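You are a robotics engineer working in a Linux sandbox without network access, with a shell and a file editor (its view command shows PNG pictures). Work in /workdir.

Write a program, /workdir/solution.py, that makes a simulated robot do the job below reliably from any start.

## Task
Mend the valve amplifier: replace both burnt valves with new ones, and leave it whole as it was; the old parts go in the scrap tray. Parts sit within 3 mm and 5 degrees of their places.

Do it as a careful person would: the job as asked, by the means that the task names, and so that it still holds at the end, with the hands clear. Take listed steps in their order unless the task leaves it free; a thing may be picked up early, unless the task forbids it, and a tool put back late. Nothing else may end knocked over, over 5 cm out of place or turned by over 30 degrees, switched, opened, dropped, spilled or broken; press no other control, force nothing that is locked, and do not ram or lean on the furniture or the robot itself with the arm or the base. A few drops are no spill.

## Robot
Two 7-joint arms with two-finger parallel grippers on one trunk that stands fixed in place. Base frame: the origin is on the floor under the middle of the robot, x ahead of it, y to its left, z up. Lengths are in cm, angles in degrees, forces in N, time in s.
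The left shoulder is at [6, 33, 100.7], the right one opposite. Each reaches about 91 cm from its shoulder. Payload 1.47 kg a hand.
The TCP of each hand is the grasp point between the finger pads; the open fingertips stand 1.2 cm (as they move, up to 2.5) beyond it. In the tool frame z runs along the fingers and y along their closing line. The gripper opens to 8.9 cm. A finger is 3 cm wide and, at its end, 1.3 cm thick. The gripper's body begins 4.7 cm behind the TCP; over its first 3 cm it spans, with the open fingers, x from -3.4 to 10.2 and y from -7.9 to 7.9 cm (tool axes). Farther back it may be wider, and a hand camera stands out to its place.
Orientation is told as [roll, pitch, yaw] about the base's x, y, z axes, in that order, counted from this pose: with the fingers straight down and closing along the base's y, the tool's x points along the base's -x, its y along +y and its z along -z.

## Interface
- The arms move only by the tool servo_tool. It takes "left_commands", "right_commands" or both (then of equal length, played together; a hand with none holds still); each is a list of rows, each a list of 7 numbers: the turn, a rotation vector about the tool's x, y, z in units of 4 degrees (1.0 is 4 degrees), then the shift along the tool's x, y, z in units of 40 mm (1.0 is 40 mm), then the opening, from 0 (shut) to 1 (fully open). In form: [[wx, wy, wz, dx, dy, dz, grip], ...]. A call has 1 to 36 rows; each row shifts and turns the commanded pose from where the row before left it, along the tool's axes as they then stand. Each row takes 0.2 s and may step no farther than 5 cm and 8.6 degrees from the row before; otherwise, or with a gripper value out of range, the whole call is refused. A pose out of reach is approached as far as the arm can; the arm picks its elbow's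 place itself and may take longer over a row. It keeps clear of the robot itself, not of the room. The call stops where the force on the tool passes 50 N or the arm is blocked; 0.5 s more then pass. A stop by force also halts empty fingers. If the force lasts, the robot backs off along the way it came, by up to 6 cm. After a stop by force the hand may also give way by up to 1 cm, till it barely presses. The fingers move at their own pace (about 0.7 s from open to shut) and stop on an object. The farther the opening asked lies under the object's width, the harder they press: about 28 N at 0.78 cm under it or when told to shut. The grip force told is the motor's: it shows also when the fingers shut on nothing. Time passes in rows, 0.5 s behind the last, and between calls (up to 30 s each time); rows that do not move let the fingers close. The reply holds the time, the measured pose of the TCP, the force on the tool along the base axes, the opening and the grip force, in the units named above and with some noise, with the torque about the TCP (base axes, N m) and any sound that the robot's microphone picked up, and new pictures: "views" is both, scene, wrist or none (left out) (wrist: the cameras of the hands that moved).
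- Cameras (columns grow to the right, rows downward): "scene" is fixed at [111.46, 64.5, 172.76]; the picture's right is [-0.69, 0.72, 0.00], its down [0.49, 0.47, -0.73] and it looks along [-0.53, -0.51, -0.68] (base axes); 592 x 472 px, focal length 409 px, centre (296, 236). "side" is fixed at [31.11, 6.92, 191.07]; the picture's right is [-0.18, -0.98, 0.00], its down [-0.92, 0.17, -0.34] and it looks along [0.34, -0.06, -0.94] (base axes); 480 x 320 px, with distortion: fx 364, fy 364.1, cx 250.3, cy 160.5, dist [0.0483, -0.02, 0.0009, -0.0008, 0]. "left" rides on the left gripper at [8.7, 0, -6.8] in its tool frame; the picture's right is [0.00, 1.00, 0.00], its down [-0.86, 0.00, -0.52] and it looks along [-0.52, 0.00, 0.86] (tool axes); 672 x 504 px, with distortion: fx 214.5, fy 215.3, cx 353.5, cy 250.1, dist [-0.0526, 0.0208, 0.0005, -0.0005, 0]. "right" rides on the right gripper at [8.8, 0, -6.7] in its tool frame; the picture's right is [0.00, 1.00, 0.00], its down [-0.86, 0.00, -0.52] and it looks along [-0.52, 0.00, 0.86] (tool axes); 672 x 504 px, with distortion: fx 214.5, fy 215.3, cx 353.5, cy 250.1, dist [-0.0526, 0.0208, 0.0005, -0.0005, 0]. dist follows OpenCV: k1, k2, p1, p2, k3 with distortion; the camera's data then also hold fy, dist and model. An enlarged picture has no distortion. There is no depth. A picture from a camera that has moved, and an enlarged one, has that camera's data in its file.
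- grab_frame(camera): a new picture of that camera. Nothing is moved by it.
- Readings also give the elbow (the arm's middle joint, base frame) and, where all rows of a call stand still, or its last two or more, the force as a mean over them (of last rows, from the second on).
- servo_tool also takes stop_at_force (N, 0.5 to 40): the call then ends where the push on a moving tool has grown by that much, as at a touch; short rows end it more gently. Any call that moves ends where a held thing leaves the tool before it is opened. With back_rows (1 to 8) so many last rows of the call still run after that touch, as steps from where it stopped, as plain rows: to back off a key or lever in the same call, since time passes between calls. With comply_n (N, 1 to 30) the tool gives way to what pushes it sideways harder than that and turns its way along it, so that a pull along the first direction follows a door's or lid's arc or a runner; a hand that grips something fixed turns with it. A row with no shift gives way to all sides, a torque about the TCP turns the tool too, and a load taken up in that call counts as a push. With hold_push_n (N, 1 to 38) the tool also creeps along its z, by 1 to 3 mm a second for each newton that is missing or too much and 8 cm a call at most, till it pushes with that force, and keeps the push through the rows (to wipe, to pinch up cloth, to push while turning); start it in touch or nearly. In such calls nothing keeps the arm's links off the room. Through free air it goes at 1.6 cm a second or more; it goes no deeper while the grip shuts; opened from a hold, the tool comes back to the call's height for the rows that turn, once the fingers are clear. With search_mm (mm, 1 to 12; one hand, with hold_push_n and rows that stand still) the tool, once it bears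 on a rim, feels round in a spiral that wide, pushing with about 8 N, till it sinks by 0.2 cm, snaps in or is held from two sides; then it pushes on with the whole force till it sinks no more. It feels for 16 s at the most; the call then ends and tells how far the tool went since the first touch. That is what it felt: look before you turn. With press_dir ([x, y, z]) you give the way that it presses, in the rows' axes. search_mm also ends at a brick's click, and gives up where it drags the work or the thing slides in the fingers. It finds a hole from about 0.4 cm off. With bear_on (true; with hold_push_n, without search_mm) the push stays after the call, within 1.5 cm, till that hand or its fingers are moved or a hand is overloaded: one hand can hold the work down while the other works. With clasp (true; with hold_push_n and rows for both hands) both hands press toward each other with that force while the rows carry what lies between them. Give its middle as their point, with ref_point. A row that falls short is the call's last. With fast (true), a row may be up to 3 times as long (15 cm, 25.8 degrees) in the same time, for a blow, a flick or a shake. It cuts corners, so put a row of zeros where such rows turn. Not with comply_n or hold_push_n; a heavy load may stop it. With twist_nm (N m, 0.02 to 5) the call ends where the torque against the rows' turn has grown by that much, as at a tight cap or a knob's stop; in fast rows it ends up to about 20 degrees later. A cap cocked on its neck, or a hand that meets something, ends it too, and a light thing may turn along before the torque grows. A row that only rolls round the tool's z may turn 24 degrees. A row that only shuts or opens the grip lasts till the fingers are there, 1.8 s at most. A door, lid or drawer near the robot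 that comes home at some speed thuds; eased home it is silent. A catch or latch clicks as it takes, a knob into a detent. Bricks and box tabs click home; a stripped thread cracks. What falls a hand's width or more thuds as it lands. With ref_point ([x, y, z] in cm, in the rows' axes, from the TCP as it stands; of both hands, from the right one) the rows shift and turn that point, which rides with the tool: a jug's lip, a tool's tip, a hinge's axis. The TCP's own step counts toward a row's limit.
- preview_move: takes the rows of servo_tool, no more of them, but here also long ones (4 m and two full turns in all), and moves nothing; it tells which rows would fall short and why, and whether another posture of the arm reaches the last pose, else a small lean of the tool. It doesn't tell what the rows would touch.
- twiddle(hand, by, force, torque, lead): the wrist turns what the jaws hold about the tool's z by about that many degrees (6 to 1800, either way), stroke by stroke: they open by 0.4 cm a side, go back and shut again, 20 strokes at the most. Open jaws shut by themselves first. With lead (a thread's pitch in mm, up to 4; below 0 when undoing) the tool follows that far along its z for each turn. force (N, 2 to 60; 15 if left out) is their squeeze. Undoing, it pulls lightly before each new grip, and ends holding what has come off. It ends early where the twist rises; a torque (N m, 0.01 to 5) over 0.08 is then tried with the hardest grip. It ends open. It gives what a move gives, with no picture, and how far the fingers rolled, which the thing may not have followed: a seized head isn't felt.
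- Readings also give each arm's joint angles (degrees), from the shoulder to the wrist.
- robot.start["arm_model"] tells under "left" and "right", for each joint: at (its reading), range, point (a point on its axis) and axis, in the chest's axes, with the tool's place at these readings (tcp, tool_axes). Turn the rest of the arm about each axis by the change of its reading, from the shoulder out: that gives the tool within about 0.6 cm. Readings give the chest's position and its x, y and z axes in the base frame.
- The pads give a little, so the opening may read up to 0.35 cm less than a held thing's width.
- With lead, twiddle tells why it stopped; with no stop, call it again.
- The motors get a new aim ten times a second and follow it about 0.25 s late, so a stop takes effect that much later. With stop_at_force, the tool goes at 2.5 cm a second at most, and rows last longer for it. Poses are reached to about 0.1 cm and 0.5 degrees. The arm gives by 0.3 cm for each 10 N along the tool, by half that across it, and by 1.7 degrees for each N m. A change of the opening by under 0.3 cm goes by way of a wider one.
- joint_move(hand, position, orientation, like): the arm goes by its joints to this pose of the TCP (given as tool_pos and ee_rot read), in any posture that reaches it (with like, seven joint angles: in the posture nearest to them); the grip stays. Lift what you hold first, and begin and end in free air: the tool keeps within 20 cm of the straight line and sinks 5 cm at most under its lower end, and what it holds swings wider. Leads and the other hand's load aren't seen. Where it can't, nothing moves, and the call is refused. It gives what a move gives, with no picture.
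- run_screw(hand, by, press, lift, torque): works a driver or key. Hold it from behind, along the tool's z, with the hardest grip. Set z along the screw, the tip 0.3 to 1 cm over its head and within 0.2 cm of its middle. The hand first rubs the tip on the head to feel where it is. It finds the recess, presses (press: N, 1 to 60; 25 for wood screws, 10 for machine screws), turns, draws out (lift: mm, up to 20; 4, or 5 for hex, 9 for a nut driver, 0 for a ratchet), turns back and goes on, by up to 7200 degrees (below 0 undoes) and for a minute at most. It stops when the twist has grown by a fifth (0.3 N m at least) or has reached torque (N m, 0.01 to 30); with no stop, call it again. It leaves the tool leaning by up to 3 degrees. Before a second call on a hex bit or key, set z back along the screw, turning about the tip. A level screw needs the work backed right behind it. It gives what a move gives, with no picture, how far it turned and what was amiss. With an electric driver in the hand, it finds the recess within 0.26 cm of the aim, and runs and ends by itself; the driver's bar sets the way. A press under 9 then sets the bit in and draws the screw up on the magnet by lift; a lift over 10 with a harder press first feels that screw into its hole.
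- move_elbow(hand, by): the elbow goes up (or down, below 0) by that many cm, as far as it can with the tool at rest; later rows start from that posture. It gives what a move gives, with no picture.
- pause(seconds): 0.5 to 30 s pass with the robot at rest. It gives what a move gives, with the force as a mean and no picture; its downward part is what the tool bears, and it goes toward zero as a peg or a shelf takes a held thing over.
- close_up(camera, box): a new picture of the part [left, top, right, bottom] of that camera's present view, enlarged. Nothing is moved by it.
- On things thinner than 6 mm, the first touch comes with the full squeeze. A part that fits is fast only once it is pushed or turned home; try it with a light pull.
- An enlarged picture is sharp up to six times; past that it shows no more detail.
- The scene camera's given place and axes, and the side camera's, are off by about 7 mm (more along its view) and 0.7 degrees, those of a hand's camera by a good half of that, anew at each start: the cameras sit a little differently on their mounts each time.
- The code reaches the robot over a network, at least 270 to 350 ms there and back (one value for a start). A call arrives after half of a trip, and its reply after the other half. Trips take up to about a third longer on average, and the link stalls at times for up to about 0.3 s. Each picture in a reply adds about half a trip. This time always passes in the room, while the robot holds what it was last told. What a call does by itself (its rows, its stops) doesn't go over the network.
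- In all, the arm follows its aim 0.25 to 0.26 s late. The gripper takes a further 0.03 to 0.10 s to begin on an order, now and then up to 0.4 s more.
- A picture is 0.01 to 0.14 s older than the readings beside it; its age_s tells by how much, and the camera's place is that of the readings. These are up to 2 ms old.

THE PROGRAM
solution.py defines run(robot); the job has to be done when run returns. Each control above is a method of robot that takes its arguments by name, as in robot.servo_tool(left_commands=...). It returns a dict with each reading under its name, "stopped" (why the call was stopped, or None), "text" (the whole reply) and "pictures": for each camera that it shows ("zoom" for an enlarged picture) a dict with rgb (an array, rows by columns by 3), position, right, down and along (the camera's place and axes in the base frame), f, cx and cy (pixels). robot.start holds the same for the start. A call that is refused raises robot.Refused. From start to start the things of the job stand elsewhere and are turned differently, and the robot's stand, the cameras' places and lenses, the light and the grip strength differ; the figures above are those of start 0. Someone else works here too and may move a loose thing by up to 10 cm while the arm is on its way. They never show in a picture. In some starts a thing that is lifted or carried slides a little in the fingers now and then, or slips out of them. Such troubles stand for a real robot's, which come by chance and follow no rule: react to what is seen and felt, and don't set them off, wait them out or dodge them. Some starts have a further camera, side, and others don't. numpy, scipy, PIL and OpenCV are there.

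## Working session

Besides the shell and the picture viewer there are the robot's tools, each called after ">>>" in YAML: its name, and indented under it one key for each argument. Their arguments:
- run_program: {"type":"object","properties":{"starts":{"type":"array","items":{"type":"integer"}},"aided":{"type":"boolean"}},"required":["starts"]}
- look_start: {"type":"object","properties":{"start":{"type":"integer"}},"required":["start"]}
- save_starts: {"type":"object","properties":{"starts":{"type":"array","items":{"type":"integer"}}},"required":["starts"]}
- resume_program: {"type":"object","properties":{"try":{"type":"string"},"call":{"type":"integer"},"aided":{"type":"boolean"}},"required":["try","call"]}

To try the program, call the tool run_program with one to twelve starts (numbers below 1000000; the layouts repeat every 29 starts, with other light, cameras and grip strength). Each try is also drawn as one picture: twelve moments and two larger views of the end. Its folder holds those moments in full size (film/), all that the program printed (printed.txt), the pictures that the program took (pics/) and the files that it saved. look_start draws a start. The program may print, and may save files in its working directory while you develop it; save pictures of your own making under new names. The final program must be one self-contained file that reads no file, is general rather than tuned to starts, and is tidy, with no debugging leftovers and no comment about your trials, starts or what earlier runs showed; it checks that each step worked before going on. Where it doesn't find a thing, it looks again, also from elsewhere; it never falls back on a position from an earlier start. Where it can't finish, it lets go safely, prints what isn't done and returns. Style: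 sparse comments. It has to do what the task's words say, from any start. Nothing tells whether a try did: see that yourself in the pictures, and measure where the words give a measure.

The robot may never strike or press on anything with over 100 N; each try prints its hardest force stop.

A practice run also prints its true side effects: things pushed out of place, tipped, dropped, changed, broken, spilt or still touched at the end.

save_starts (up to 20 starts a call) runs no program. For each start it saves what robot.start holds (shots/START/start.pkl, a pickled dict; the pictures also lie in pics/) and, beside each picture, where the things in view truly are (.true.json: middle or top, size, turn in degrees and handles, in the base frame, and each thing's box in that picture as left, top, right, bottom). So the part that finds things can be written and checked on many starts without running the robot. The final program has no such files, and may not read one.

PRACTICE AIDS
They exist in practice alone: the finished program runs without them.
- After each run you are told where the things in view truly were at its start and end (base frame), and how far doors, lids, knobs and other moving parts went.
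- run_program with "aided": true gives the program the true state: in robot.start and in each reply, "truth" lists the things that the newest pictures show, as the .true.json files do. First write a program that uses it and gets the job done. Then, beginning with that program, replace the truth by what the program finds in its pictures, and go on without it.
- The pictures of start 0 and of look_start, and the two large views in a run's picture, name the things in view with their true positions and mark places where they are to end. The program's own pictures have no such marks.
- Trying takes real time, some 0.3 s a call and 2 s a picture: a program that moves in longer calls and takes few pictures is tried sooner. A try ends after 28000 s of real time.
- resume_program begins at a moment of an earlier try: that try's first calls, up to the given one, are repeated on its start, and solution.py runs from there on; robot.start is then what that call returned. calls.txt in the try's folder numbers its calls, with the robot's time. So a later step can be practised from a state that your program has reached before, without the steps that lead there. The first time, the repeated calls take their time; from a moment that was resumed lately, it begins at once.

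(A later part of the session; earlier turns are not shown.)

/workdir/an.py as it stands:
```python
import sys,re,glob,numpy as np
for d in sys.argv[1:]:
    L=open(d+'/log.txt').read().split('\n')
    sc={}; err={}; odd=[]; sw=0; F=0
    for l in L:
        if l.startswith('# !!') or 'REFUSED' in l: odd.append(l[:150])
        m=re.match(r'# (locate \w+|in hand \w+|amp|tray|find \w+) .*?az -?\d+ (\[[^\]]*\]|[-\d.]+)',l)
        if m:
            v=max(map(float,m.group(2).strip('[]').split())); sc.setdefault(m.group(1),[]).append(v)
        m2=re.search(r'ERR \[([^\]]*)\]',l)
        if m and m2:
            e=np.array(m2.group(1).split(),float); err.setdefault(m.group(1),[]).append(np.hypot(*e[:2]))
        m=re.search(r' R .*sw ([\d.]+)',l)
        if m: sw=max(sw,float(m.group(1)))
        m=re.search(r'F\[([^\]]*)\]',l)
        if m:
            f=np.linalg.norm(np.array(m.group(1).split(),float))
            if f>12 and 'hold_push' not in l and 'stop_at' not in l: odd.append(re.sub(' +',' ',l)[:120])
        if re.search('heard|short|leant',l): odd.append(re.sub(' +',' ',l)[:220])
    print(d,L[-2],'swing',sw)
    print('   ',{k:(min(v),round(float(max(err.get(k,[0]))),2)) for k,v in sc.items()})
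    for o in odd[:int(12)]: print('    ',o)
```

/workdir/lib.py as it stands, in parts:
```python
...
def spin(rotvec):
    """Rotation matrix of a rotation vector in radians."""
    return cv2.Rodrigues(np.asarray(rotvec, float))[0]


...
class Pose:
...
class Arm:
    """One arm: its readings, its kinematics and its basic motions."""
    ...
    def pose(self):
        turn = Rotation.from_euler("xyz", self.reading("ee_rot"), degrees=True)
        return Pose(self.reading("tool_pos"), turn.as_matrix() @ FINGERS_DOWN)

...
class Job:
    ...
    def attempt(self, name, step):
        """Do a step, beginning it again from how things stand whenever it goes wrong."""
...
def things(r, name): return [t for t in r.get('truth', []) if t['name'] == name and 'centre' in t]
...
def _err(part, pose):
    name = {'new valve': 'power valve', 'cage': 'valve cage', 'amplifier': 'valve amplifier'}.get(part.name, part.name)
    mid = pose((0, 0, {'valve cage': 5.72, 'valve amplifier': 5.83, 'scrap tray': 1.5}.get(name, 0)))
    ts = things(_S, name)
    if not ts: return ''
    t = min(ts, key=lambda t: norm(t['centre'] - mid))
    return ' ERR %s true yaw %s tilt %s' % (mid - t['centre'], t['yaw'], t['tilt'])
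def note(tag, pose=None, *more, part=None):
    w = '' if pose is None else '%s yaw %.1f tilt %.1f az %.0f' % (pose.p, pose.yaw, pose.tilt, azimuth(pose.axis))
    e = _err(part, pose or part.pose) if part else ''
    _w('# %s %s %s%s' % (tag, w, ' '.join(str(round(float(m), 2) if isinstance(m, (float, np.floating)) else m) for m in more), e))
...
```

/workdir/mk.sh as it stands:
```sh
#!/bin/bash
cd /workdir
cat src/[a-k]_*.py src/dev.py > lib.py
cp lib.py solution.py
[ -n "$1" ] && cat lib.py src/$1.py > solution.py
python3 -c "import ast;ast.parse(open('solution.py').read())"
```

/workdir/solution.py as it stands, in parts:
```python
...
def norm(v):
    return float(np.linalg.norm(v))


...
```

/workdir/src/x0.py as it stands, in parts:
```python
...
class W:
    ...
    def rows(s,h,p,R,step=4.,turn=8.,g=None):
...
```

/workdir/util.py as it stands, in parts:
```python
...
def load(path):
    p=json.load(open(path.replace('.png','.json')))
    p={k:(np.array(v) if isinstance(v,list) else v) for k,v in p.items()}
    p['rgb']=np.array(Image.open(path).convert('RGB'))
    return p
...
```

>>> run_program:
  starts: [301,303,304,305,306,307,309,310,317,311,314,315]
  aided: true

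```text
start 301: the program ran to its end; ended at 342 s after 205 calls; force stops 0; side effects: none; picture: runs/024_start301/film.png
truly, at the start (base frame, cm): valve cage middle [56.6, -2.0, 86.2], turned -90.0 degrees; small valve middle [56.6, 6.1, 83.0], turned -90.0 degrees; small valve middle [56.6, 1.4, 83.0], turned -90.0 degrees; power valve middle [47.1, 21.9, 79.5], turned -45.0 degrees; power valve middle [60.8, 25.5, 79.5], turned 120.0 degrees; burnt valve middle [56.6, -4.0, 83.9], turned -90.0 degrees; burnt valve middle [56.6, -9.5, 83.9], turned -90.0 degrees; scrap tray top [58.0, -26.5, 75.4], turned -90.0 degrees; valve holder middle [52.4, 21.1, 76.3], turned -95.0 degrees; valve amplifier treble knob middle [51.5, -8.2, 77.6], turned to 150.0 degrees (shut 0.0, open 300.0); valve amplifier gain knob middle [51.5, 0.1, 77.6], turned to 150.0 degrees (shut 0.0, open 300.0); valve amplifier bass knob middle [51.5, -4.1, 77.6], turned to 150.0 degrees (shut 0.0, open 300.0); valve amplifier middle [59.8, -2.0, 80.8], turned -90.0 degrees; scrap tray middle [58.0, -26.5, 76.5], turned -90.0 degrees
truly, at the end (base frame, cm): valve cage middle [56.7, -2.1, 86.2], turned -90.0 degrees; small valve middle [56.6, 6.1, 83.0], turned -90.0 degrees; small valve middle [56.6, 1.4, 83.0], turned -90.0 degrees; power valve middle [56.6, -9.5, 83.9], turned -60.0 degrees; power valve middle [56.6, -4.0, 83.9], turned 75.0 degrees; burnt valve middle [60.7, -23.9, 79.9], turned -135.0 degrees; burnt valve middle [55.2, -29.5, 79.9], turned -106.0 degrees; scrap tray top [58.0, -26.5, 75.4], turned -90.0 degrees
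truly, parts that move: valve amplifier treble knob turns from 0 (shut) to 300 (open) degrees: 150 at the start, 150 to 150 on the way, 150 at the end; valve amplifier gain knob turns from 0 (shut) to 300 (open) degrees: 150 at the start, 150 to 150 on the way, 150 at the end; valve amplifier bass knob turns from 0 (shut) to 300 (open) degrees: 150 at the start, 150 to 150 on the way, 150 at the end; channel four fader slides from 0 (shut) to 56 (open) mm: -0 at the start, -0 to -0 on the way, -0 at the end; main fader slides from 0 (shut) to 56 (open) mm: 40 at the start, 40 to 40 on the way, 40 at the end; channel three fader slides from 0 (shut) to 56 (open) mm: 28 at the start, 28 to 28 on the way, 28 at the end; channel two fader slides from 0 (shut) to 56 (open) mm: -0 at the start, -0 to -0 on the way, -0 at the end; channel one fader slides from 0 (shut) to 56 (open) mm: 4 at the start, 4 to 4 on the way, 4 at the end
The amplifier is mended.

start 303: the program ran to its end; ended at 376 s after 213 calls; force stops 0; side effects: none; picture: runs/024_start303/film.png
truly, at the start (base frame, cm): valve cage middle [61.6, -2.0, 86.2], turned -90.0 degrees; small valve middle [61.6, 6.1, 83.0], turned -90.0 degrees; small valve middle [61.6, 1.4, 83.0], turned -90.0 degrees; power valve middle [57.0, 32.6, 79.5], turned 90.0 degrees; power valve middle [68.0, 15.0, 79.5], turned -110.0 degrees; burnt valve middle [61.6, -4.0, 83.9], turned -90.0 degrees; burnt valve middle [61.6, -9.5, 83.9], turned -90.0 degrees; scrap tray top [63.0, -26.5, 75.4], turned -90.0 degrees; valve holder middle [61.0, 20.7, 76.3], turned -69.0 degrees; valve amplifier treble knob middle [56.5, -8.2, 77.6], turned to 150.0 degrees (shut 0.0, open 300.0); valve amplifier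 bass knob middle [56.5, -4.1, 77.6], turned to 150.0 degrees (shut 0.0, open 300.0); valve amplifier gain knob middle [56.5, 0.1, 77.6], turned to 150.0 degrees (shut 0.0, open 300.0)
truly, at the end (base frame, cm): valve cage middle [61.6, -2.1, 86.2], turned -90.0 degrees; small valve middle [61.6, 6.1, 83.0], turned -90.0 degrees; small valve middle [61.6, 1.4, 83.0], turned -90.0 degrees; power valve middle [61.6, -4.0, 83.9], turned 30.0 degrees; power valve middle [61.6, -9.5, 83.9], turned -65.0 degrees; burnt valve middle [66.2, -23.5, 79.9], turned -135.0 degrees; burnt valve middle [60.6, -29.1, 79.9], turned -105.0 degrees; scrap tray top [63.0, -26.5, 75.4], turned -90.0 degrees
truly, parts that move: valve amplifier treble knob turns from 0 (shut) to 300 (open) degrees: 150 at the start, 150 to 150 on the way, 150 at the end; valve amplifier bass knob turns from 0 (shut) to 300 (open) degrees: 150 at the start, 150 to 150 on the way, 150 at the end; valve amplifier gain knob turns from 0 (shut) to 300 (open) degrees: 150 at the start, 150 to 150 on the way, 150 at the end; channel four fader slides from 0 (shut) to 56 (open) mm: -0 at the start, -0 to -0 on the way, -0 at the end; main fader slides from 0 (shut) to 56 (open) mm: 40 at the start, 40 to 40 on the way, 40 at the end; channel three fader slides from 0 (shut) to 56 (open) mm: 28 at the start, 28 to 28 on the way, 28 at the end; channel two fader slides from 0 (shut) to 56 (open) mm: -0 at the start, -0 to -0 on the way, -0 at the end; channel one fader slides from 0 (shut) to 56 (open) mm: 4 at the start, 4 to 4 on the way, 4 at the end
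The amplifier is mended.

start 304: the program ran to its end; ended at 358 s after 210 calls; force stops 0; side effects: none; picture: runs/024_start304/film.png
truly, at the start (base frame, cm): valve cage middle [51.6, -7.0, 86.2], turned -90.0 degrees; small valve middle [51.6, 1.1, 83.0], turned -90.0 degrees; small valve middle [51.6, -3.6, 83.0], turned -90.0 degrees; power valve middle [43.6, -7.8, 79.5], turned -175.0 degrees; power valve middle [44.6, 18.4, 79.5], turned -84.0 degrees; burnt valve middle [51.6, -9.0, 83.9], turned -90.0 degrees; burnt valve middle [51.6, -14.5, 83.9], turned -90.0 degrees; scrap tray top [53.0, -31.5, 75.4], turned -90.0 degrees; valve holder middle [48.9, 15.6, 76.3], turned -103.0 degrees; valve amplifier middle [54.8, -7.0, 80.8], turned -90.0 degrees; valve amplifier gain knob middle [46.5, -4.9, 77.6], turned to 150.0 degrees (shut 0.0, open 300.0); valve amplifier bass knob middle [46.5, -9.1, 77.6], turned to 150.0 degrees (shut 0.0, open 300.0); valve amplifier treble knob middle [46.5, -13.2, 77.6], turned to 150.0 degrees (shut 0.0, open 300.0); scrap tray middle [53.0, -31.5, 76.5], turned -90.0 degrees; straight instrument plug middle [69.0, 23.3, 75.6], turned 0.0 degrees; instrument cord middle [77.5, -7.6, 75.3]
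truly, at the end (base frame, cm): valve cage middle [51.6, -7.0, 86.2], turned -90.0 degrees; small valve middle [51.6, 1.1, 83.0], turned -90.0 degrees; small valve middle [51.6, -3.6, 83.0], turned -90.0 degrees; power valve middle [51.6, -14.5, 83.9], turned 140.0 degrees; power valve middle [51.6, -9.0, 83.9], turned -129.0 degrees; burnt valve middle [56.2, -28.4, 79.9], turned -135.0 degrees; burnt valve middle [50.5, -34.1, 79.9], turned -105.0 degrees; scrap tray top [53.0, -31.5, 75.4], turned -90.0 degrees
truly, parts that move: valve amplifier gain knob turns from 0 (shut) to 300 (open) degrees: 150 at the start, 150 to 150 on the way, 150 at the end; valve amplifier bass knob turns from 0 (shut) to 300 (open) degrees: 150 at the start, 150 to 150 on the way, 150 at the end; valve amplifier treble knob turns from 0 (shut) to 300 (open) degrees: 150 at the start, 150 to 150 on the way, 150 at the end; amplifier treble knob turns from 0 (shut) to 300 (open) degrees: 150 at the start, 150 to 150 on the way, 150 at the end; amplifier bass knob turns from 0 (shut) to 300 (open) degrees: 150 at the start, 150 to 150 on the way, 150 at the end; amplifier volume knob turns from 0 (shut) to 300 (open) degrees: 0 at the start, 0 to 0 on the way, 0 at the end; channel four fader slides from 0 (shut) to 56 (open) mm: -0 at the start, -0 to -0 on the way, -0 at the end; main fader slides from 0 (shut) to 56 (open) mm: 40 at the start, 40 to 40 on the way, 40 at the end
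The amplifier is mended.

start 305: the program ran to its end; ended at 400 s after 231 calls; force stops 0; side effects: none; picture: runs/024_start305/film.png
truly, at the start (base frame, cm): valve cage middle [51.6, -2.0, 86.2], turned -90.0 degrees; small valve middle [51.6, 6.1, 83.0], turned -90.0 degrees; small valve middle [51.6, 1.4, 83.0], turned -90.0 degrees; power valve middle [40.6, 21.7, 79.5], turned 157.0 degrees; power valve middle [55.7, 18.4, 79.5], turned -101.0 degrees; burnt valve middle [51.6, -4.0, 83.9], turned -90.0 degrees; burnt valve middle [51.6, -9.5, 83.9], turned -90.0 degrees; scrap tray top [53.0, -26.5, 75.4], turned -90.0 degrees; valve holder middle [45.8, 25.0, 76.3], turned -91.0 degrees; valve amplifier gain knob middle [46.5, 0.1, 77.6], turned to 150.0 degrees (shut 0.0, open 300.0); valve amplifier middle [54.8, -2.0, 80.8], turned -90.0 degrees; valve amplifier bass knob middle [46.5, -4.1, 77.6], turned to 150.0 degrees (shut 0.0, open 300.0); valve amplifier treble knob middle [46.5, -8.2, 77.6], turned to 150.0 degrees (shut 0.0, open 300.0); scrap tray middle [53.0, -26.5, 76.5], turned -90.0 degrees; straight instrument plug middle [69.0, 28.3, 75.6], turned 0.0 degrees
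truly, at the end (base frame, cm): valve cage middle [51.7, -1.9, 86.2], turned -90.0 degrees; small valve middle [51.6, 6.1, 83.0], turned -90.0 degrees; small valve middle [51.6, 1.4, 83.0], turned -90.0 degrees; power valve middle [51.6, -4.0, 83.9], turned 97.0 degrees; power valve middle [51.6, -9.5, 83.9], turned -115.0 degrees; burnt valve middle [56.0, -23.7, 79.9], turned -109.0 degrees; burnt valve middle [50.4, -29.3, 79.9], turned -138.0 degrees; scrap tray top [53.0, -26.5, 75.4], turned -90.0 degrees; valve holder middle [45.8, 25.0, 76.3], turned -91.0 degrees
truly, parts that move: valve amplifier gain knob turns from 0 (shut) to 300 (open) degrees: 150 at the start, 150 to 150 on the way, 150 at the end; valve amplifier bass knob turns from 0 (shut) to 300 (open) degrees: 150 at the start, 150 to 150 on the way, 150 at the end; valve amplifier treble knob turns from 0 (shut) to 300 (open) degrees: 150 at the start, 150 to 150 on the way, 150 at the end; channel four fader slides from 0 (shut) to 56 (open) mm: -0 at the start, -0 to -0 on the way, -0 at the end; main fader slides from 0 (shut) to 56 (open) mm: 40 at the start, 40 to 40 on the way, 40 at the end; channel three fader slides from 0 (shut) to 56 (open) mm: 28 at the start, 28 to 28 on the way, 28 at the end; channel two fader slides from 0 (shut) to 56 (open) mm: -0 at the start, -0 to -0 on the way, -0 at the end; channel one fader slides from 0 (shut) to 56 (open) mm: 4 at the start, 4 to 4 on the way, 4 at the end
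taking the cage off: the cage slipped out of the fingers
The amplifier is mended.

start 306: the program ran to its end; ended at 361 s after 204 calls; force stops 0; side effects: none; picture: runs/024_start306/film.png
truly, at the start (base frame, cm): valve cage middle [51.6, -2.0, 86.2], turned -90.0 degrees; small valve middle [51.6, 6.1, 83.0], turned -90.0 degrees; small valve middle [51.6, 1.4, 83.0], turned -90.0 degrees; power valve middle [43.1, 10.4, 79.5], turned -144.0 degrees; power valve middle [62.1, 15.9, 79.5], turned 84.0 degrees; burnt valve middle [51.6, -4.0, 83.9], turned -90.0 degrees; burnt valve middle [51.6, -9.5, 83.9], turned -90.0 degrees; scrap tray top [53.0, -26.5, 75.4], turned -90.0 degrees; valve amplifier gain knob middle [46.5, 0.1, 77.6], turned to 150.0 degrees (shut 0.0, open 300.0); valve holder middle [54.9, 22.0, 76.3], turned -74.0 degrees; valve amplifier treble knob middle [46.5, -8.2, 77.6], turned to 150.0 degrees (shut 0.0, open 300.0); valve amplifier middle [54.8, -2.0, 80.8], turned -90.0 degrees; valve amplifier bass knob middle [46.5, -4.1, 77.6], turned to 150.0 degrees (shut 0.0, open 300.0); scrap tray middle [53.0, -26.5, 76.5], turned -90.0 degrees; straight instrument plug middle [69.0, 28.3, 75.6], turned 0.0 degrees
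truly, at the end (base frame, cm): valve cage middle [51.6, -2.0, 86.2], turned -90.0 degrees; small valve middle [51.6, 6.1, 83.0], turned -90.0 degrees; small valve middle [51.6, 1.4, 83.0], turned -90.0 degrees; power valve middle [51.6, -9.5, 83.9], turned -144.0 degrees; power valve middle [51.6, -4.0, 83.9], turned 99.0 degrees; burnt valve middle [56.0, -23.5, 79.9], turned -135.0 degrees; burnt valve middle [50.4, -29.2, 79.9], turned -90.0 degrees; scrap tray top [53.0, -26.5, 75.4], turned -90.0 degrees
truly, parts that move: valve amplifier gain knob turns from 0 (shut) to 300 (open) degrees: 150 at the start, 150 to 150 on the way, 150 at the end; valve amplifier treble knob turns from 0 (shut) to 300 (open) degrees: 150 at the start, 150 to 150 on the way, 150 at the end; valve amplifier bass knob turns from 0 (shut) to 300 (open) degrees: 150 at the start, 150 to 150 on the way, 150 at the end; channel four fader slides from 0 (shut) to 56 (open) mm: -0 at the start, -0 to -0 on the way, -0 at the end; main fader slides from 0 (shut) to 56 (open) mm: 40 at the start, 40 to 40 on the way, 40 at the end; channel three fader slides from 0 (shut) to 56 (open) mm: 28 at the start, 28 to 28 on the way, 28 at the end; channel two fader slides from 0 (shut) to 56 (open) mm: -0 at the start, -0 to -0 on the way, -0 at the end; channel one fader slides from 0 (shut) to 56 (open) mm: 4 at the start, 4 to 4 on the way, 4 at the end
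The amplifier is mended.

start 307: the program ran to its end; ended at 370 s after 213 calls; force stops 0; side effects: none; picture: runs/024_start307/film.png
truly, at the start (base frame, cm): valve cage middle [46.6, -2.0, 86.2], turned -90.0 degrees; small valve middle [46.6, 6.1, 83.0], turned -90.0 degrees; small valve middle [46.6, 1.4, 83.0], turned -90.0 degrees; power valve middle [38.2, 20.3, 79.5], turned -112.0 degrees; power valve middle [47.6, 36.0, 79.5], turned 160.0 degrees; burnt valve middle [46.6, -4.0, 83.9], turned -90.0 degrees; burnt valve middle [46.6, -9.5, 83.9], turned -90.0 degrees; scrap tray top [48.0, -26.5, 75.4], turned -90.0 degrees; valve amplifier treble knob middle [41.5, -8.2, 77.6], turned to 150.0 degrees (shut 0.0, open 300.0); valve amplifier bass knob middle [41.5, -4.1, 77.6], turned to 150.0 degrees (shut 0.0, open 300.0); valve amplifier middle [49.8, -2.0, 80.8], turned -90.0 degrees; valve holder middle [48.4, 28.3, 76.3], turned -122.0 degrees; scrap tray middle [48.0, -26.5, 76.5], turned -90.0 degrees; valve amplifier gain knob middle [41.5, 0.1, 77.6], turned to 150.0 degrees (shut 0.0, open 300.0); straight instrument plug middle [64.0, 28.3, 75.6], turned 0.0 degrees; instrument cord middle [72.5, -2.6, 75.3]
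truly, at the end (base frame, cm): valve cage middle [46.5, -1.9, 86.2], turned -90.0 degrees; small valve middle [46.6, 1.4, 83.0], turned -90.0 degrees; power valve middle [46.6, -9.5, 83.9], turned -127.0 degrees; power valve middle [46.6, -4.0, 83.9], turned 99.0 degrees; burnt valve middle [51.0, -23.5, 79.9], turned -135.0 degrees; burnt valve middle [45.5, -29.0, 79.9], turned -135.0 degrees; scrap tray top [48.0, -26.5, 75.4], turned -90.0 degrees; valve holder middle [48.4, 28.3, 76.3], turned -122.0 degrees
truly, parts that move: valve amplifier treble knob turns from 0 (shut) to 300 (open) degrees: 150 at the start, 150 to 150 on the way, 150 at the end; valve amplifier bass knob turns from 0 (shut) to 300 (open) degrees: 150 at the start, 150 to 150 on the way, 150 at the end; valve amplifier gain knob turns from 0 (shut) to 300 (open) degrees: 150 at the start, 150 to 150 on the way, 150 at the end; channel four fader slides from 0 (shut) to 56 (open) mm: -0 at the start, -0 to -0 on the way, -0 at the end; main fader slides from 0 (shut) to 56 (open) mm: 40 at the start, 40 to 40 on the way, 40 at the end; channel three fader slides from 0 (shut) to 56 (open) mm: 28 at the start, 28 to 28 on the way, 28 at the end; channel two fader slides from 0 (shut) to 56 (open) mm: -0 at the start, -0 to -0 on the way, -0 at the end; channel one fader slides from 0 (shut) to 56 (open) mm: 4 at the start, 4 to 4 on the way, 4 at the end
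The amplifier is mended.

start 309: the program ran to its end; ended at 341 s after 209 calls; force stops 0; side effects: none; picture: runs/024_start309/film.png
truly, at the start (base frame, cm): valve cage middle [46.6, -2.0, 86.2], turned -90.0 degrees; small valve middle [46.6, 6.1, 83.0], turned -90.0 degrees; small valve middle [46.6, 1.4, 83.0], turned -90.0 degrees; power valve middle [37.1, 11.8, 79.5], turned -116.0 degrees; power valve middle [56.9, 30.5, 79.5], turned -118.0 degrees; burnt valve middle [46.6, -4.0, 83.9], turned -90.0 degrees; burnt valve middle [46.6, -9.5, 83.9], turned -90.0 degrees; scrap tray top [48.0, -26.5, 75.4], turned -90.0 degrees; valve holder middle [51.6, 22.9, 76.3], turned -93.0 degrees; valve amplifier gain knob middle [41.5, 0.1, 77.6], turned to 150.0 degrees (shut 0.0, open 300.0); valve amplifier treble knob middle [41.5, -8.2, 77.6], turned to 150.0 degrees (shut 0.0, open 300.0); valve amplifier middle [49.8, -2.0, 80.8], turned -90.0 degrees; valve amplifier bass knob middle [41.5, -4.1, 77.6], turned to 150.0 degrees (shut 0.0, open 300.0); straight instrument plug middle [64.0, 28.3, 75.6], turned 0.0 degrees; scrap tray middle [48.0, -26.5, 76.5], turned -90.0 degrees
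truly, at the end (base frame, cm): valve cage middle [46.6, -2.0, 86.2], turned -90.0 degrees; small valve middle [46.6, 1.4, 83.0], turned -90.0 degrees; power valve middle [46.6, -9.5, 83.9], turned -131.0 degrees; power valve middle [46.6, -4.0, 83.9], turned -178.0 degrees; burnt valve middle [50.8, -23.3, 79.9], turned -90.0 degrees; burnt valve middle [45.3, -28.9, 79.9], turned -105.0 degrees; scrap tray top [48.0, -26.5, 75.4], turned -90.0 degrees
truly, parts that move: valve amplifier gain knob turns from 0 (shut) to 300 (open) degrees: 150 at the start, 150 to 150 on the way, 150 at the end; valve amplifier treble knob turns from 0 (shut) to 300 (open) degrees: 150 at the start, 150 to 150 on the way, 150 at the end; valve amplifier bass knob turns from 0 (shut) to 300 (open) degrees: 150 at the start, 150 to 150 on the way, 150 at the end; channel two fader slides from 0 (shut) to 56 (open) mm: -0 at the start, -0 to -0 on the way, -0 at the end; channel one fader slides from 0 (shut) to 56 (open) mm: 4 at the start, 4 to 4 on the way, 4 at the end; channel four fader slides from 0 (shut) to 56 (open) mm: -0 at the start, -0 to -0 on the way, -0 at the end; main fader slides from 0 (shut) to 56 (open) mm: 40 at the start, 40 to 40 on the way, 40 at the end; channel three fader slides from 0 (shut) to 56 (open) mm: 28 at the start, 28 to 28 on the way, 28 at the end
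The amplifier is mended.

start 310: the program ran to its end; ended at 353 s after 207 calls; force stops 0; side effects: none; picture: runs/024_start310/film.png
truly, at the start (base frame, cm): valve cage middle [61.6, -2.0, 86.2], turned -90.0 degrees; small valve middle [61.6, 6.1, 83.0], turned -90.0 degrees; small valve middle [61.6, 1.4, 83.0], turned -90.0 degrees; power valve middle [54.0, 9.5, 79.5], turned 18.0 degrees; power valve middle [66.7, 31.4, 79.5], turned 8.0 degrees; burnt valve middle [61.6, -4.0, 83.9], turned -90.0 degrees; burnt valve middle [61.6, -9.5, 83.9], turned -90.0 degrees; scrap tray top [63.0, -26.5, 75.4], turned -90.0 degrees; valve holder middle [59.0, 23.0, 76.3], turned -90.0 degrees; valve amplifier gain knob middle [56.5, 0.1, 77.6], turned to 150.0 degrees (shut 0.0, open 300.0); valve amplifier bass knob middle [56.5, -4.1, 77.6], turned to 150.0 degrees (shut 0.0, open 300.0); valve amplifier middle [64.8, -2.0, 80.8], turned -90.0 degrees; valve amplifier treble knob middle [56.5, -8.2, 77.6], turned to 150.0 degrees (shut 0.0, open 300.0)
truly, at the end (base frame, cm): valve cage middle [61.7, -2.0, 86.2], turned -90.0 degrees; small valve middle [61.6, 6.1, 83.0], turned -90.0 degrees; small valve middle [61.6, 1.4, 83.0], turned -90.0 degrees; power valve middle [61.6, -9.5, 83.9], turned 18.0 degrees; power valve middle [61.6, -4.0, 83.9], turned -52.0 degrees; burnt valve middle [66.0, -23.7, 79.9], turned -135.0 degrees; burnt valve middle [60.5, -29.2, 79.9], turned -135.0 degrees; scrap tray top [63.0, -26.5, 75.4], turned -90.0 degrees
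truly, parts that move: valve amplifier gain knob turns from 0 (shut) to 300 (open) degrees: 150 at the start, 150 to 150 on the way, 150 at the end; valve amplifier bass knob turns from 0 (shut) to 300 (open) degrees: 150 at the start, 150 to 150 on the way, 150 at the end; valve amplifier treble knob turns from 0 (shut) to 300 (open) degrees: 150 at the start, 150 to 150 on the way, 150 at the end; channel four fader slides from 0 (shut) to 56 (open) mm: -0 at the start, -0 to -0 on the way, -0 at the end; main fader slides from 0 (shut) to 56 (open) mm: 40 at the start, 40 to 40 on the way, 40 at the end; channel three fader slides from 0 (shut) to 56 (open) mm: 28 at the start, 28 to 28 on the way, 28 at the end; channel two fader slides from 0 (shut) to 56 (open) mm: -0 at the start, -0 to -0 on the way, -0 at the end; channel one fader slides from 0 (shut) to 56 (open) mm: 4 at the start, 4 to 4 on the way, 4 at the end
The amplifier is mended.

start 317: the program ran to its end; ended at 365 s after 208 calls; force stops 0; side effects: none; picture: runs/024_start317/film.png
truly, at the start (base frame, cm): valve cage middle [61.6, -2.0, 86.2], turned -90.0 degrees; small valve middle [61.6, 6.1, 83.0], turned -90.0 degrees; small valve middle [61.6, 1.4, 83.0], turned -90.0 degrees; power valve middle [52.9, 31.9, 79.5], turned 117.0 degrees; power valve middle [57.2, 15.1, 76.6], turned 94.0 degrees; burnt valve middle [61.6, -4.0, 83.9], turned -90.0 degrees; burnt valve middle [61.6, -9.5, 83.9], turned -90.0 degrees; scrap tray top [63.0, -26.5, 75.4], turned -90.0 degrees; valve amplifier treble knob middle [56.5, -8.2, 77.6], turned to 150.0 degrees (shut 0.0, open 300.0); valve amplifier bass knob middle [56.5, -4.1, 77.6], turned to 150.0 degrees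 (shut 0.0, open 300.0); valve amplifier gain knob middle [56.5, 0.1, 77.6], turned to 150.0 degrees (shut 0.0, open 300.0); valve amplifier middle [64.8, -2.0, 80.8], turned -90.0 degrees; scrap tray middle [63.0, -26.5, 76.5], turned -90.0 degrees; valve holder middle [66.1, 22.5, 76.3], turned -89.0 degrees
truly, at the end (base frame, cm): valve cage middle [61.6, -1.9, 86.2], turned -90.0 degrees; small valve middle [61.6, 6.1, 83.0], turned -90.0 degrees; small valve middle [61.6, 1.4, 83.0], turned -90.0 degrees; power valve middle [61.6, -4.0, 83.9], turned 57.0 degrees; power valve middle [61.6, -9.5, 83.9], turned 34.0 degrees; burnt valve middle [66.3, -23.4, 79.9], turned -105.0 degrees; burnt valve middle [60.6, -28.9, 79.9], turned -105.0 degrees; scrap tray top [63.0, -26.5, 75.4], turned -90.0 degrees
truly, parts that move: valve amplifier treble knob turns from 0 (shut) to 300 (open) degrees: 150 at the start, 150 to 150 on the way, 150 at the end; valve amplifier bass knob turns from 0 (shut) to 300 (open) degrees: 150 at the start, 150 to 150 on the way, 150 at the end; valve amplifier gain knob turns from 0 (shut) to 300 (open) degrees: 150 at the start, 150 to 150 on the way, 150 at the end; amplifier power button slides from 0 (shut) to 2 (open) mm: -0 at the start, -0 to -0 on the way, -0 at the end; channel four fader slides from 0 (shut) to 56 (open) mm: -0 at the start, -0 to -0 on the way, -0 at the end; main fader slides from 0 (shut) to 56 (open) mm: 40 at the start, 40 to 40 on the way, 40 at the end; channel three fader slides from 0 (shut) to 56 (open) mm: 28 at the start, 28 to 28 on the way, 28 at the end; channel two fader slides from 0 (shut) to 56 (open) mm: -0 at the start, -0 to -0 on the way, -0 at the end
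The amplifier is mended.

start 311: the program ran to its end; ended at 348 s after 205 calls; force stops 0; side effects: none; picture: runs/024_start311/film.png
truly, at the start (base frame, cm): valve cage middle [56.6, -2.0, 86.2], turned -90.0 degrees; small valve middle [56.6, 6.1, 83.0], turned -90.0 degrees; small valve middle [56.6, 1.4, 83.0], turned -90.0 degrees; power valve middle [64.4, 26.2, 79.5], turned -156.0 degrees; power valve middle [47.0, 1.9, 79.5], turned -133.0 degrees; burnt valve middle [56.6, -4.0, 83.9], turned -90.0 degrees; burnt valve middle [56.6, -9.5, 83.9], turned -90.0 degrees; scrap tray top [58.0, -26.5, 75.4], turned -90.0 degrees; valve amplifier treble knob middle [51.5, -8.2, 77.6], turned to 150.0 degrees (shut 0.0, open 300.0); valve amplifier bass knob middle [51.5, -4.1, 77.6], turned to 150.0 degrees (shut 0.0, open 300.0); valve amplifier gain knob middle [51.5, 0.1, 77.6], turned to 150.0 degrees (shut 0.0, open 300.0); valve amplifier middle [59.8, -2.0, 80.8], turned -90.0 degrees; scrap tray middle [58.0, -26.5, 76.5], turned -90.0 degrees; valve holder middle [59.1, 27.4, 76.3], turned -123.0 degrees
truly, at the end (base frame, cm): valve cage middle [56.6, -2.1, 86.2], turned -90.0 degrees; small valve middle [56.6, 6.1, 83.0], turned -90.0 degrees; small valve middle [56.6, 1.4, 83.0], turned -90.0 degrees; power valve middle [56.6, -4.0, 83.9], turned 144.0 degrees; power valve middle [56.6, -9.5, 83.9], turned -133.0 degrees; burnt valve middle [61.1, -23.7, 79.9], turned -135.0 degrees; burnt valve middle [55.5, -29.4, 79.9], turned -135.0 degrees; scrap tray top [58.0, -26.5, 75.4], turned -90.0 degrees
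truly, parts that move: valve amplifier treble knob turns from 0 (shut) to 300 (open) degrees: 150 at the start, 150 to 150 on the way, 150 at the end; valve amplifier bass knob turns from 0 (shut) to 300 (open) degrees: 150 at the start, 150 to 150 on the way, 150 at the end; valve amplifier gain knob turns from 0 (shut) to 300 (open) degrees: 150 at the start, 150 to 150 on the way, 150 at the end; channel four fader slides from 0 (shut) to 56 (open) mm: -0 at the start, -0 to -0 on the way, -0 at the end; channel three fader slides from 0 (shut) to 56 (open) mm: 28 at the start, 28 to 28 on the way, 28 at the end; channel two fader slides from 0 (shut) to 56 (open) mm: -0 at the start, -0 to -0 on the way, -0 at the end; channel one fader slides from 0 (shut) to 56 (open) mm: 4 at the start, 4 to 4 on the way, 4 at the end; main fader slides from 0 (shut) to 56 (open) mm: 40 at the start, 40 to 40 on the way, 40 at the end
The amplifier is mended.

start 314: the program ran to its end; ended at 402 s after 231 calls; force stops 0; side effects: none; picture: runs/024_start314/film.png
truly, at the start (base frame, cm): valve cage middle [51.6, -2.0, 86.2], turned -90.0 degrees; small valve middle [51.6, 6.1, 83.0], turned -90.0 degrees; small valve middle [51.6, 1.4, 83.0], turned -90.0 degrees; power valve middle [60.2, 20.3, 79.5], turned -142.0 degrees; power valve middle [48.9, 40.9, 76.6], turned -11.0 degrees; burnt valve middle [51.6, -4.0, 83.9], turned -90.0 degrees; burnt valve middle [51.6, -9.5, 83.9], turned -90.0 degrees; scrap tray top [53.0, -26.5, 75.4], turned -90.0 degrees; valve amplifier treble knob middle [46.5, -8.2, 77.6], turned to 150.0 degrees (shut 0.0, open 300.0); valve amplifier bass knob middle [46.5, -4.1, 77.6], turned to 150.0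 degrees (shut 0.0, open 300.0); valve amplifier gain knob middle [46.5, 0.1, 77.6], turned to 150.0 degrees (shut 0.0, open 300.0); valve amplifier middle [54.8, -2.0, 80.8], turned -90.0 degrees; scrap tray middle [53.0, -26.5, 76.5], turned -90.0 degrees; valve holder middle [50.4, 28.1, 76.3], turned -100.0 degrees; instrument cord middle [77.5, -2.6, 75.3]
truly, at the end (base frame, cm): valve cage middle [51.6, -2.0, 86.2], turned -90.0 degrees; small valve middle [51.6, 6.1, 83.0], turned -90.0 degrees; small valve middle [51.6, 1.4, 83.0], turned -90.0 degrees; power valve middle [51.6, -9.5, 83.9], turned -157.0 degrees; power valve middle [51.6, -4.0, 83.9], turned -47.0 degrees; burnt valve middle [56.1, -23.4, 79.9], turned -90.0 degrees; burnt valve middle [50.5, -29.1, 79.9], turned -105.0 degrees; scrap tray top [53.0, -26.5, 75.4], turned -90.0 degrees
truly, parts that move: valve amplifier treble knob turns from 0 (shut) to 300 (open) degrees: 150 at the start, 150 to 150 on the way, 150 at the end; valve amplifier bass knob turns from 0 (shut) to 300 (open) degrees: 150 at the start, 150 to 150 on the way, 150 at the end; valve amplifier gain knob turns from 0 (shut) to 300 (open) degrees: 150 at the start, 150 to 150 on the way, 150 at the end; channel four fader slides from 0 (shut) to 56 (open) mm: -0 at the start, -0 to -0 on the way, -0 at the end; main fader slides from 0 (shut) to 56 (open) mm: 40 at the start, 40 to 40 on the way, 40 at the end; channel three fader slides from 0 (shut) to 56 (open) mm: 28 at the start, 28 to 28 on the way, 28 at the end; channel two fader slides from 0 (shut) to 56 (open) mm: -0 at the start, -0 to -0 on the way, -0 at the end; channel one fader slides from 0 (shut) to 56 (open) mm: 4 at the start, 4 to 4 on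 the way, 4 at the end
The amplifier is mended.

start 315: the program ran to its end; ended at 357 s after 211 calls; force stops 0; side effects: none; picture: runs/024_start315/film.png
truly, at the start (base frame, cm): valve cage middle [46.6, -7.0, 86.2], turned -90.0 degrees; small valve middle [46.6, 1.1, 83.0], turned -90.0 degrees; small valve middle [46.6, -3.6, 83.0], turned -90.0 degrees; power valve middle [36.7, 27.4, 79.5], turned 80.0 degrees; power valve middle [37.3, 12.0, 79.5], turned -21.0 degrees; burnt valve middle [46.6, -9.0, 83.9], turned -90.0 degrees; burnt valve middle [46.6, -14.5, 83.9], turned -90.0 degrees; scrap tray top [48.0, -31.5, 75.4], turned -90.0 degrees; valve amplifier treble knob middle [41.5, -13.2, 77.6], turned to 150.0 degrees (shut 0.0, open 300.0); valve amplifier bass knob middle [41.5, -9.1, 77.6], turned to 150.0 degrees (shut 0.0, open 300.0); scrap tray middle [48.0, -31.5, 76.5], turned -90.0 degrees; valve amplifier middle [49.8, -7.0, 80.8], turned -90.0 degrees; valve amplifier gain knob middle [41.5, -4.9, 77.6], turned to 150.0 degrees (shut 0.0, open 300.0); valve holder middle [44.0, 18.0, 76.3], turned -90.0 degrees
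truly, at the end (base frame, cm): valve cage middle [46.6, -6.9, 86.2], turned -90.0 degrees; small valve middle [46.6, 1.1, 83.0], turned -90.0 degrees; small valve middle [46.6, -3.6, 83.0], turned -90.0 degrees; power valve middle [46.6, -9.0, 83.9], turned 40.0 degrees; power valve middle [46.6, -14.5, 83.9], turned -36.0 degrees; burnt valve middle [51.2, -28.2, 79.9], turned -108.0 degrees; burnt valve middle [45.6, -34.0, 79.9], turned -150.0 degrees; scrap tray top [48.0, -31.5, 75.4], turned -90.0 degrees; scrap tray middle [48.0, -31.5, 76.5], turned -90.0 degrees
truly, parts that move: valve amplifier treble knob turns from 0 (shut) to 300 (open) degrees: 150 at the start, 150 to 150 on the way, 150 at the end; valve amplifier bass knob turns from 0 (shut) to 300 (open) degrees: 150 at the start, 150 to 150 on the way, 150 at the end; valve amplifier gain knob turns from 0 (shut) to 300 (open) degrees: 150 at the start, 150 to 150 on the way, 150 at the end; channel four fader slides from 0 (shut) to 56 (open) mm: -0 at the start, -0 to -0 on the way, -0 at the end; channel three fader slides from 0 (shut) to 56 (open) mm: 28 at the start, 28 to 28 on the way, 28 at the end; channel two fader slides from 0 (shut) to 56 (open) mm: -0 at the start, -0 to -0 on the way, -0 at the end; channel one fader slides from 0 (shut) to 56 (open) mm: 4 at the start, 4 to 4 on the way, 4 at the end; main fader slides from 0 (shut) to 56 (open) mm: 40 at the start, 40 to 40 on the way, 40 at the end
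The amplifier is mended.
```

```bash
cd /workdir; cp solution.py good_024.py; python3 an.py runs/024_* | grep -v -e pop -e snap | sed -e "s/'//g" -e 's/locate/loc/g' -e 's/in hand/ih/g' -e 's/, 0.0)/)/g'| cut -c1-260; grep -v ' pic ' runs/024_start305/log.txt | grep -B3 -A1 'left the tool' | sed 's/  */ /g' | cut -c1-150; grep 'find cage' runs/024_start305/log.txt; for f in runs/024_*; do grep 'in hand' $f/log.txt | sed 's/  */ /g' | python3 -c "
import sys,re,numpy as np
for l in sys.stdin:
    m=re.findall(r'\[([^\]]*)\]',l)
    if np.linalg.norm(np.array(m[2].split(),float))>0.25: print('$f'[-3:],l.strip()[2:150])
"; done
```

```text
runs/024_start301 cpu 45 s swing 10.7
    {find amp: (0.5), find tray: (0.64), loc cage: (0.67, 0.03), ih cage: (0.79, 0.09), loc burnt: (0.57, 0.34), tray: (0.83, 0.59), ih burnt: (0.73, 0.11), loc new: (0.68, 0.15), ih new: (0.7, 0.1), amp: (0.41, 0.09)}
runs/024_start303 cpu 42 s swing 10.0
    {find amp: (0.56), find tray: (0.55), loc cage: (0.74, 0.05), ih cage: (0.78, 0.1), loc burnt: (0.62, 0.09), tray: (0.61, 0.51), ih burnt: (0.7, 0.06), loc new: (0.68, 0.06), ih new: (0.69, 0.06), amp: (0.45, 0.06)}
runs/024_start304 cpu 48 s swing 11.8
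    {find amp: (0.53), find tray: (0.57), loc cage: (0.69, 0.06), ih cage: (0.79, 0.07), loc burnt: (0.59, 0.1), tray: (0.68, 0.51), ih burnt: (0.73, 0.05), loc new: (0.63, 0.08), ih new: (0.71, 0.06), amp: (0.39, 0.06)}
runs/024_start305 cpu 61 s swing 11.5
    {find amp: (0.57), find tray: (0.62), loc cage: (0.68, 0.12), ih cage: (0.7, 0.1), find cage: (0.61), loc burnt: (0.66, 0.18), tray: (0.79, 0.33), ih burnt: (0.74, 0.15), loc new: (0.7, 0.07), ih new: (0.7, 0.08), amp: (0.36, 0.11)}
     # !! taking the cage off: the cage slipped out of the fingers  
runs/024_start306 cpu 43 s swing 11.4
    {find amp: (0.59), find tray: (0.6), loc cage: (0.68, 0.08), ih cage: (0.75, 0.12), loc burnt: (0.65, 0.12), tray: (0.75, 0.45), ih burnt: (0.74, 0.03), loc new: (0.7, 0.17), ih new: (0.68, 0.15), amp: (0.36, 0.09)}
runs/024_start307 cpu 39 s swing 11.9
    {find amp: (0.48), find tray: (0.55), loc cage: (0.67, 0.14), ih cage: (0.75, 0.06), loc burnt: (0.59, 0.21), tray: (0.71, 0.58), ih burnt: (0.75, 0.15), loc new: (0.67, 0.11), ih new: (0.66, 0.09), amp: (0.39, 0.05)}
runs/024_start309 cpu 43 s swing 12.4
    {find amp: (0.53), find tray: (0.61), loc cage: (0.72, 0.09), ih cage: (0.76, 0.07), loc burnt: (0.67, 0.24), tray: (0.86, 0.15), ih burnt: (0.72, 0.25), loc new: (0.7, 0.12), ih new: (0.71, 0.13), amp: (0.4, 0.06)}
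runs/024_start310 cpu 37 s swing 10.1
    {find amp: (0.6), find tray: (0.63), loc cage: (0.73, 0.1), ih cage: (0.76, 0.09), loc burnt: (0.68, 0.14), tray: (0.74, 0.45), ih burnt: (0.72, 0.19), loc new: (0.69, 0.11), ih new: (0.67, 0.14), amp: (0.4, 0.1)}
runs/024_start311 cpu 35 s swing 10.6
    {find amp: (0.56), find tray: (0.59), loc cage: (0.71, 0.07), ih cage: (0.78, 0.08), loc burnt: (0.68, 0.1), tray: (0.68, 0.57), ih burnt: (0.74, 0.11), loc new: (0.7, 0.09), ih new: (0.7, 0.13), amp: (0.41, 0.05)}
runs/024_start314 cpu 50 s swing 11.4
    {find amp: (0.57), find tray: (0.56), loc cage: (0.67, 0.06), ih cage: (0.76, 0.12), loc burnt: (0.61, 0.06), tray: (0.7, 0.23), ih burnt: (0.71, 0.07), loc new: (0.6, 0.09), ih new: (0.68, 0.12), amp: (0.38, 0.07)}
runs/024_start315 cpu 47 s swing 11.6
    {find amp: (0.55), find tray: (0.58), loc cage: (0.71, 0.11), ih cage: (0.8, 0.1), loc burnt: (0.57, 0.1), tray: (0.61, 0.42), ih burnt: (0.68, 0.13), loc new: (0.7, 0.04), ih new: (0.68, 0.08), amp: (0.45, 0.06)}
runs/024_start317 cpu 40 s swing 10.1
    {find amp: (0.57), find tray: (0.56), loc cage: (0.74, 0.09), ih cage: (0.79, 0.09), loc burnt: (0.56, 0.07), tray: (0.6, 0.33), ih burnt: (0.7, 0.04), loc new: (0.65, 0.05), ih new: (0.61, 0.09), amp: (0.47, 0.16)}
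 49 t108 L servo3 [51.64 -1.93 94.9 ] az 270 tl 15 w 1.40 F[-1 1 -3] J3 3 J7 -65 sw 4.0 
# in hand cage [51.66 -1.94 82.6 ] yaw -0.1 tilt 0.1 az 180 [0.77 0.79] [ 0. -0. 0.] ERR [ 0.05 -0.04 -0.08] true yaw -90.0 tilt 0
 51 t110 L servo1 [51.64 -1.95 94.91] az 270 tl 15 w 1.40 F[ 0 0 -2] J3 3 J7 -65 sw 4.0 
 52 t112 L servo6 [ 51.6 -1.93 102.84] az 270 tl 15 w 0.01 F[ 0 -1 0] J3 3 J7 -62 sw 4.2 stopped in row 6 (left hand): the held thing left the tool; t
# !! taking the cage off: the cage slipped out of the fingers 
# find cage [51.65 -2.11 80.36] yaw 0.1 tilt 0.4 az 164 0.61
301 in hand burnt valve [ 55.29 -29.38 84.73] yaw -134.8 tilt 0.3 az -93 [0.63 0.75 0.75] [-0.2 -0.01 0.23] ERR [-0.01 0.02 0.13] true yaw -105.0 tilt 0
301 in hand burnt valve [ 61.21 -23.77 84.78] yaw -164.8 tilt 0.0 az -134 [0.63 0.7 0.76] [-0.39 0. 0.29] ERR [0.11 0.03 0.28] true yaw -135.0 tilt 0
305 in hand burnt valve [ 55.9 -23.71 83.41] yaw -135.0 tilt 1.3 az -149 [0.39 0.43 0.74] [-0.02 -0. -1. ] ERR [-0.1 -0.11 0.01] true yaw -109.0 tilt 1
305 in hand cage [51.81 -1.92 90.42] yaw -0.1 tilt 1.3 az -102 [0.47 0.72 0.72] [-0.01 0.13 -0.38] ERR [ 0.08 -0.05 0.14] true yaw -90.0 tilt 1
315 in hand burnt valve [ 51.2 -28.48 83.95] yaw -135.1 tilt 0.3 az 62 [0.54 0.7 0.71] [ 0.18 -0.03 -0.36] ERR [-0.1 -0.08 -0.15] true yaw -108.0 tilt 0
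315 in hand new valve [36.69 27.45 81.98] yaw 164.8 tilt 0.9 az -72 [0.41 0.67 0.71] [ 0.06 -0.02 -0.47] ERR [-0.01 -0.05 -0.02] true yaw 82.0 tilt 1
```

```bash
cd /workdir && cat > src/x2.py <<'EOF'


# practice harness: lets go of the load on purpose, to exercise the recovery
import os
def _claim():
    for k in range(1000):
        try: os.makedirs(f'/tmp/claim/{k}'); return k
        except FileExistsError: pass
_inj = {'when': None}
_servo0 = Arm.servo
def _servo(self, rows, **options):
    if self.load and _inj['when']:
        P = self.aim
        for k, r in enumerate(rows):
            P = P * Pose(4 * np.array(r[3:6]), spin(np.radians(4 * np.array(r[:3]))))
            if _inj['when'](self, P * self.held):
                _inj['when'] = None
                g = (self.load.width + 1.5) / 8.9
                note('DROP ' + self.load.name, P * self.held, (P * self.held).p - self.bench.amp.pose.p)
                _servo0(self, rows[:k] + [r[:6] + [g] for r in rows[k:k + 3]] + [[0] * 6 + [g]])
                _servo0(self, [[0] * 7])
                return "the held thing left the tool"
    return _servo0(self, rows, **options)
Arm.servo = _servo
_search0 = Job.search
def _search(self, hand, part):
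    try: _search0(self, hand, part)
    finally:
        name = {'new valve': 'power valve', 'cage': 'valve cage'}.get(part.name, part.name)
        note('LANDED', None, [(np.round(t['centre'] - self.bench.amp.pose.p, 1).tolist(), t['yaw'], t['tilt']) for t in things(_S, name)], 'lost' if part.lost else _err(part, part.pose))
Job.search = _search
def _scenario(job):
    k = _claim(); rng = np.random.default_rng(k); b = job.bench
    steps = job.steps()
    if not (job.attempt(*steps[0]) and job.attempt(*steps[1])): return
    globals()['TRIES'] = 3
    dy = lambda pose: (pose.p - b.amp.pose.p)[1]
    for n in range(3):
        D = 1 + (3.1 * k + 9 * n) % 24
        _inj['when'] = lambda h, p: dy(p) > D
        if not job.attempt(*steps[2]): return
        D = 3 + (3.1 * k + 9 * n + 13) % 24
        _inj['when'] = lambda h, p: dy(p) < D
        if not job.attempt(*steps[-1]): return
Job.run = _scenario
EOF
rm -rf /tmp/claim; ./mk.sh x2
```

```text
(no output)
```

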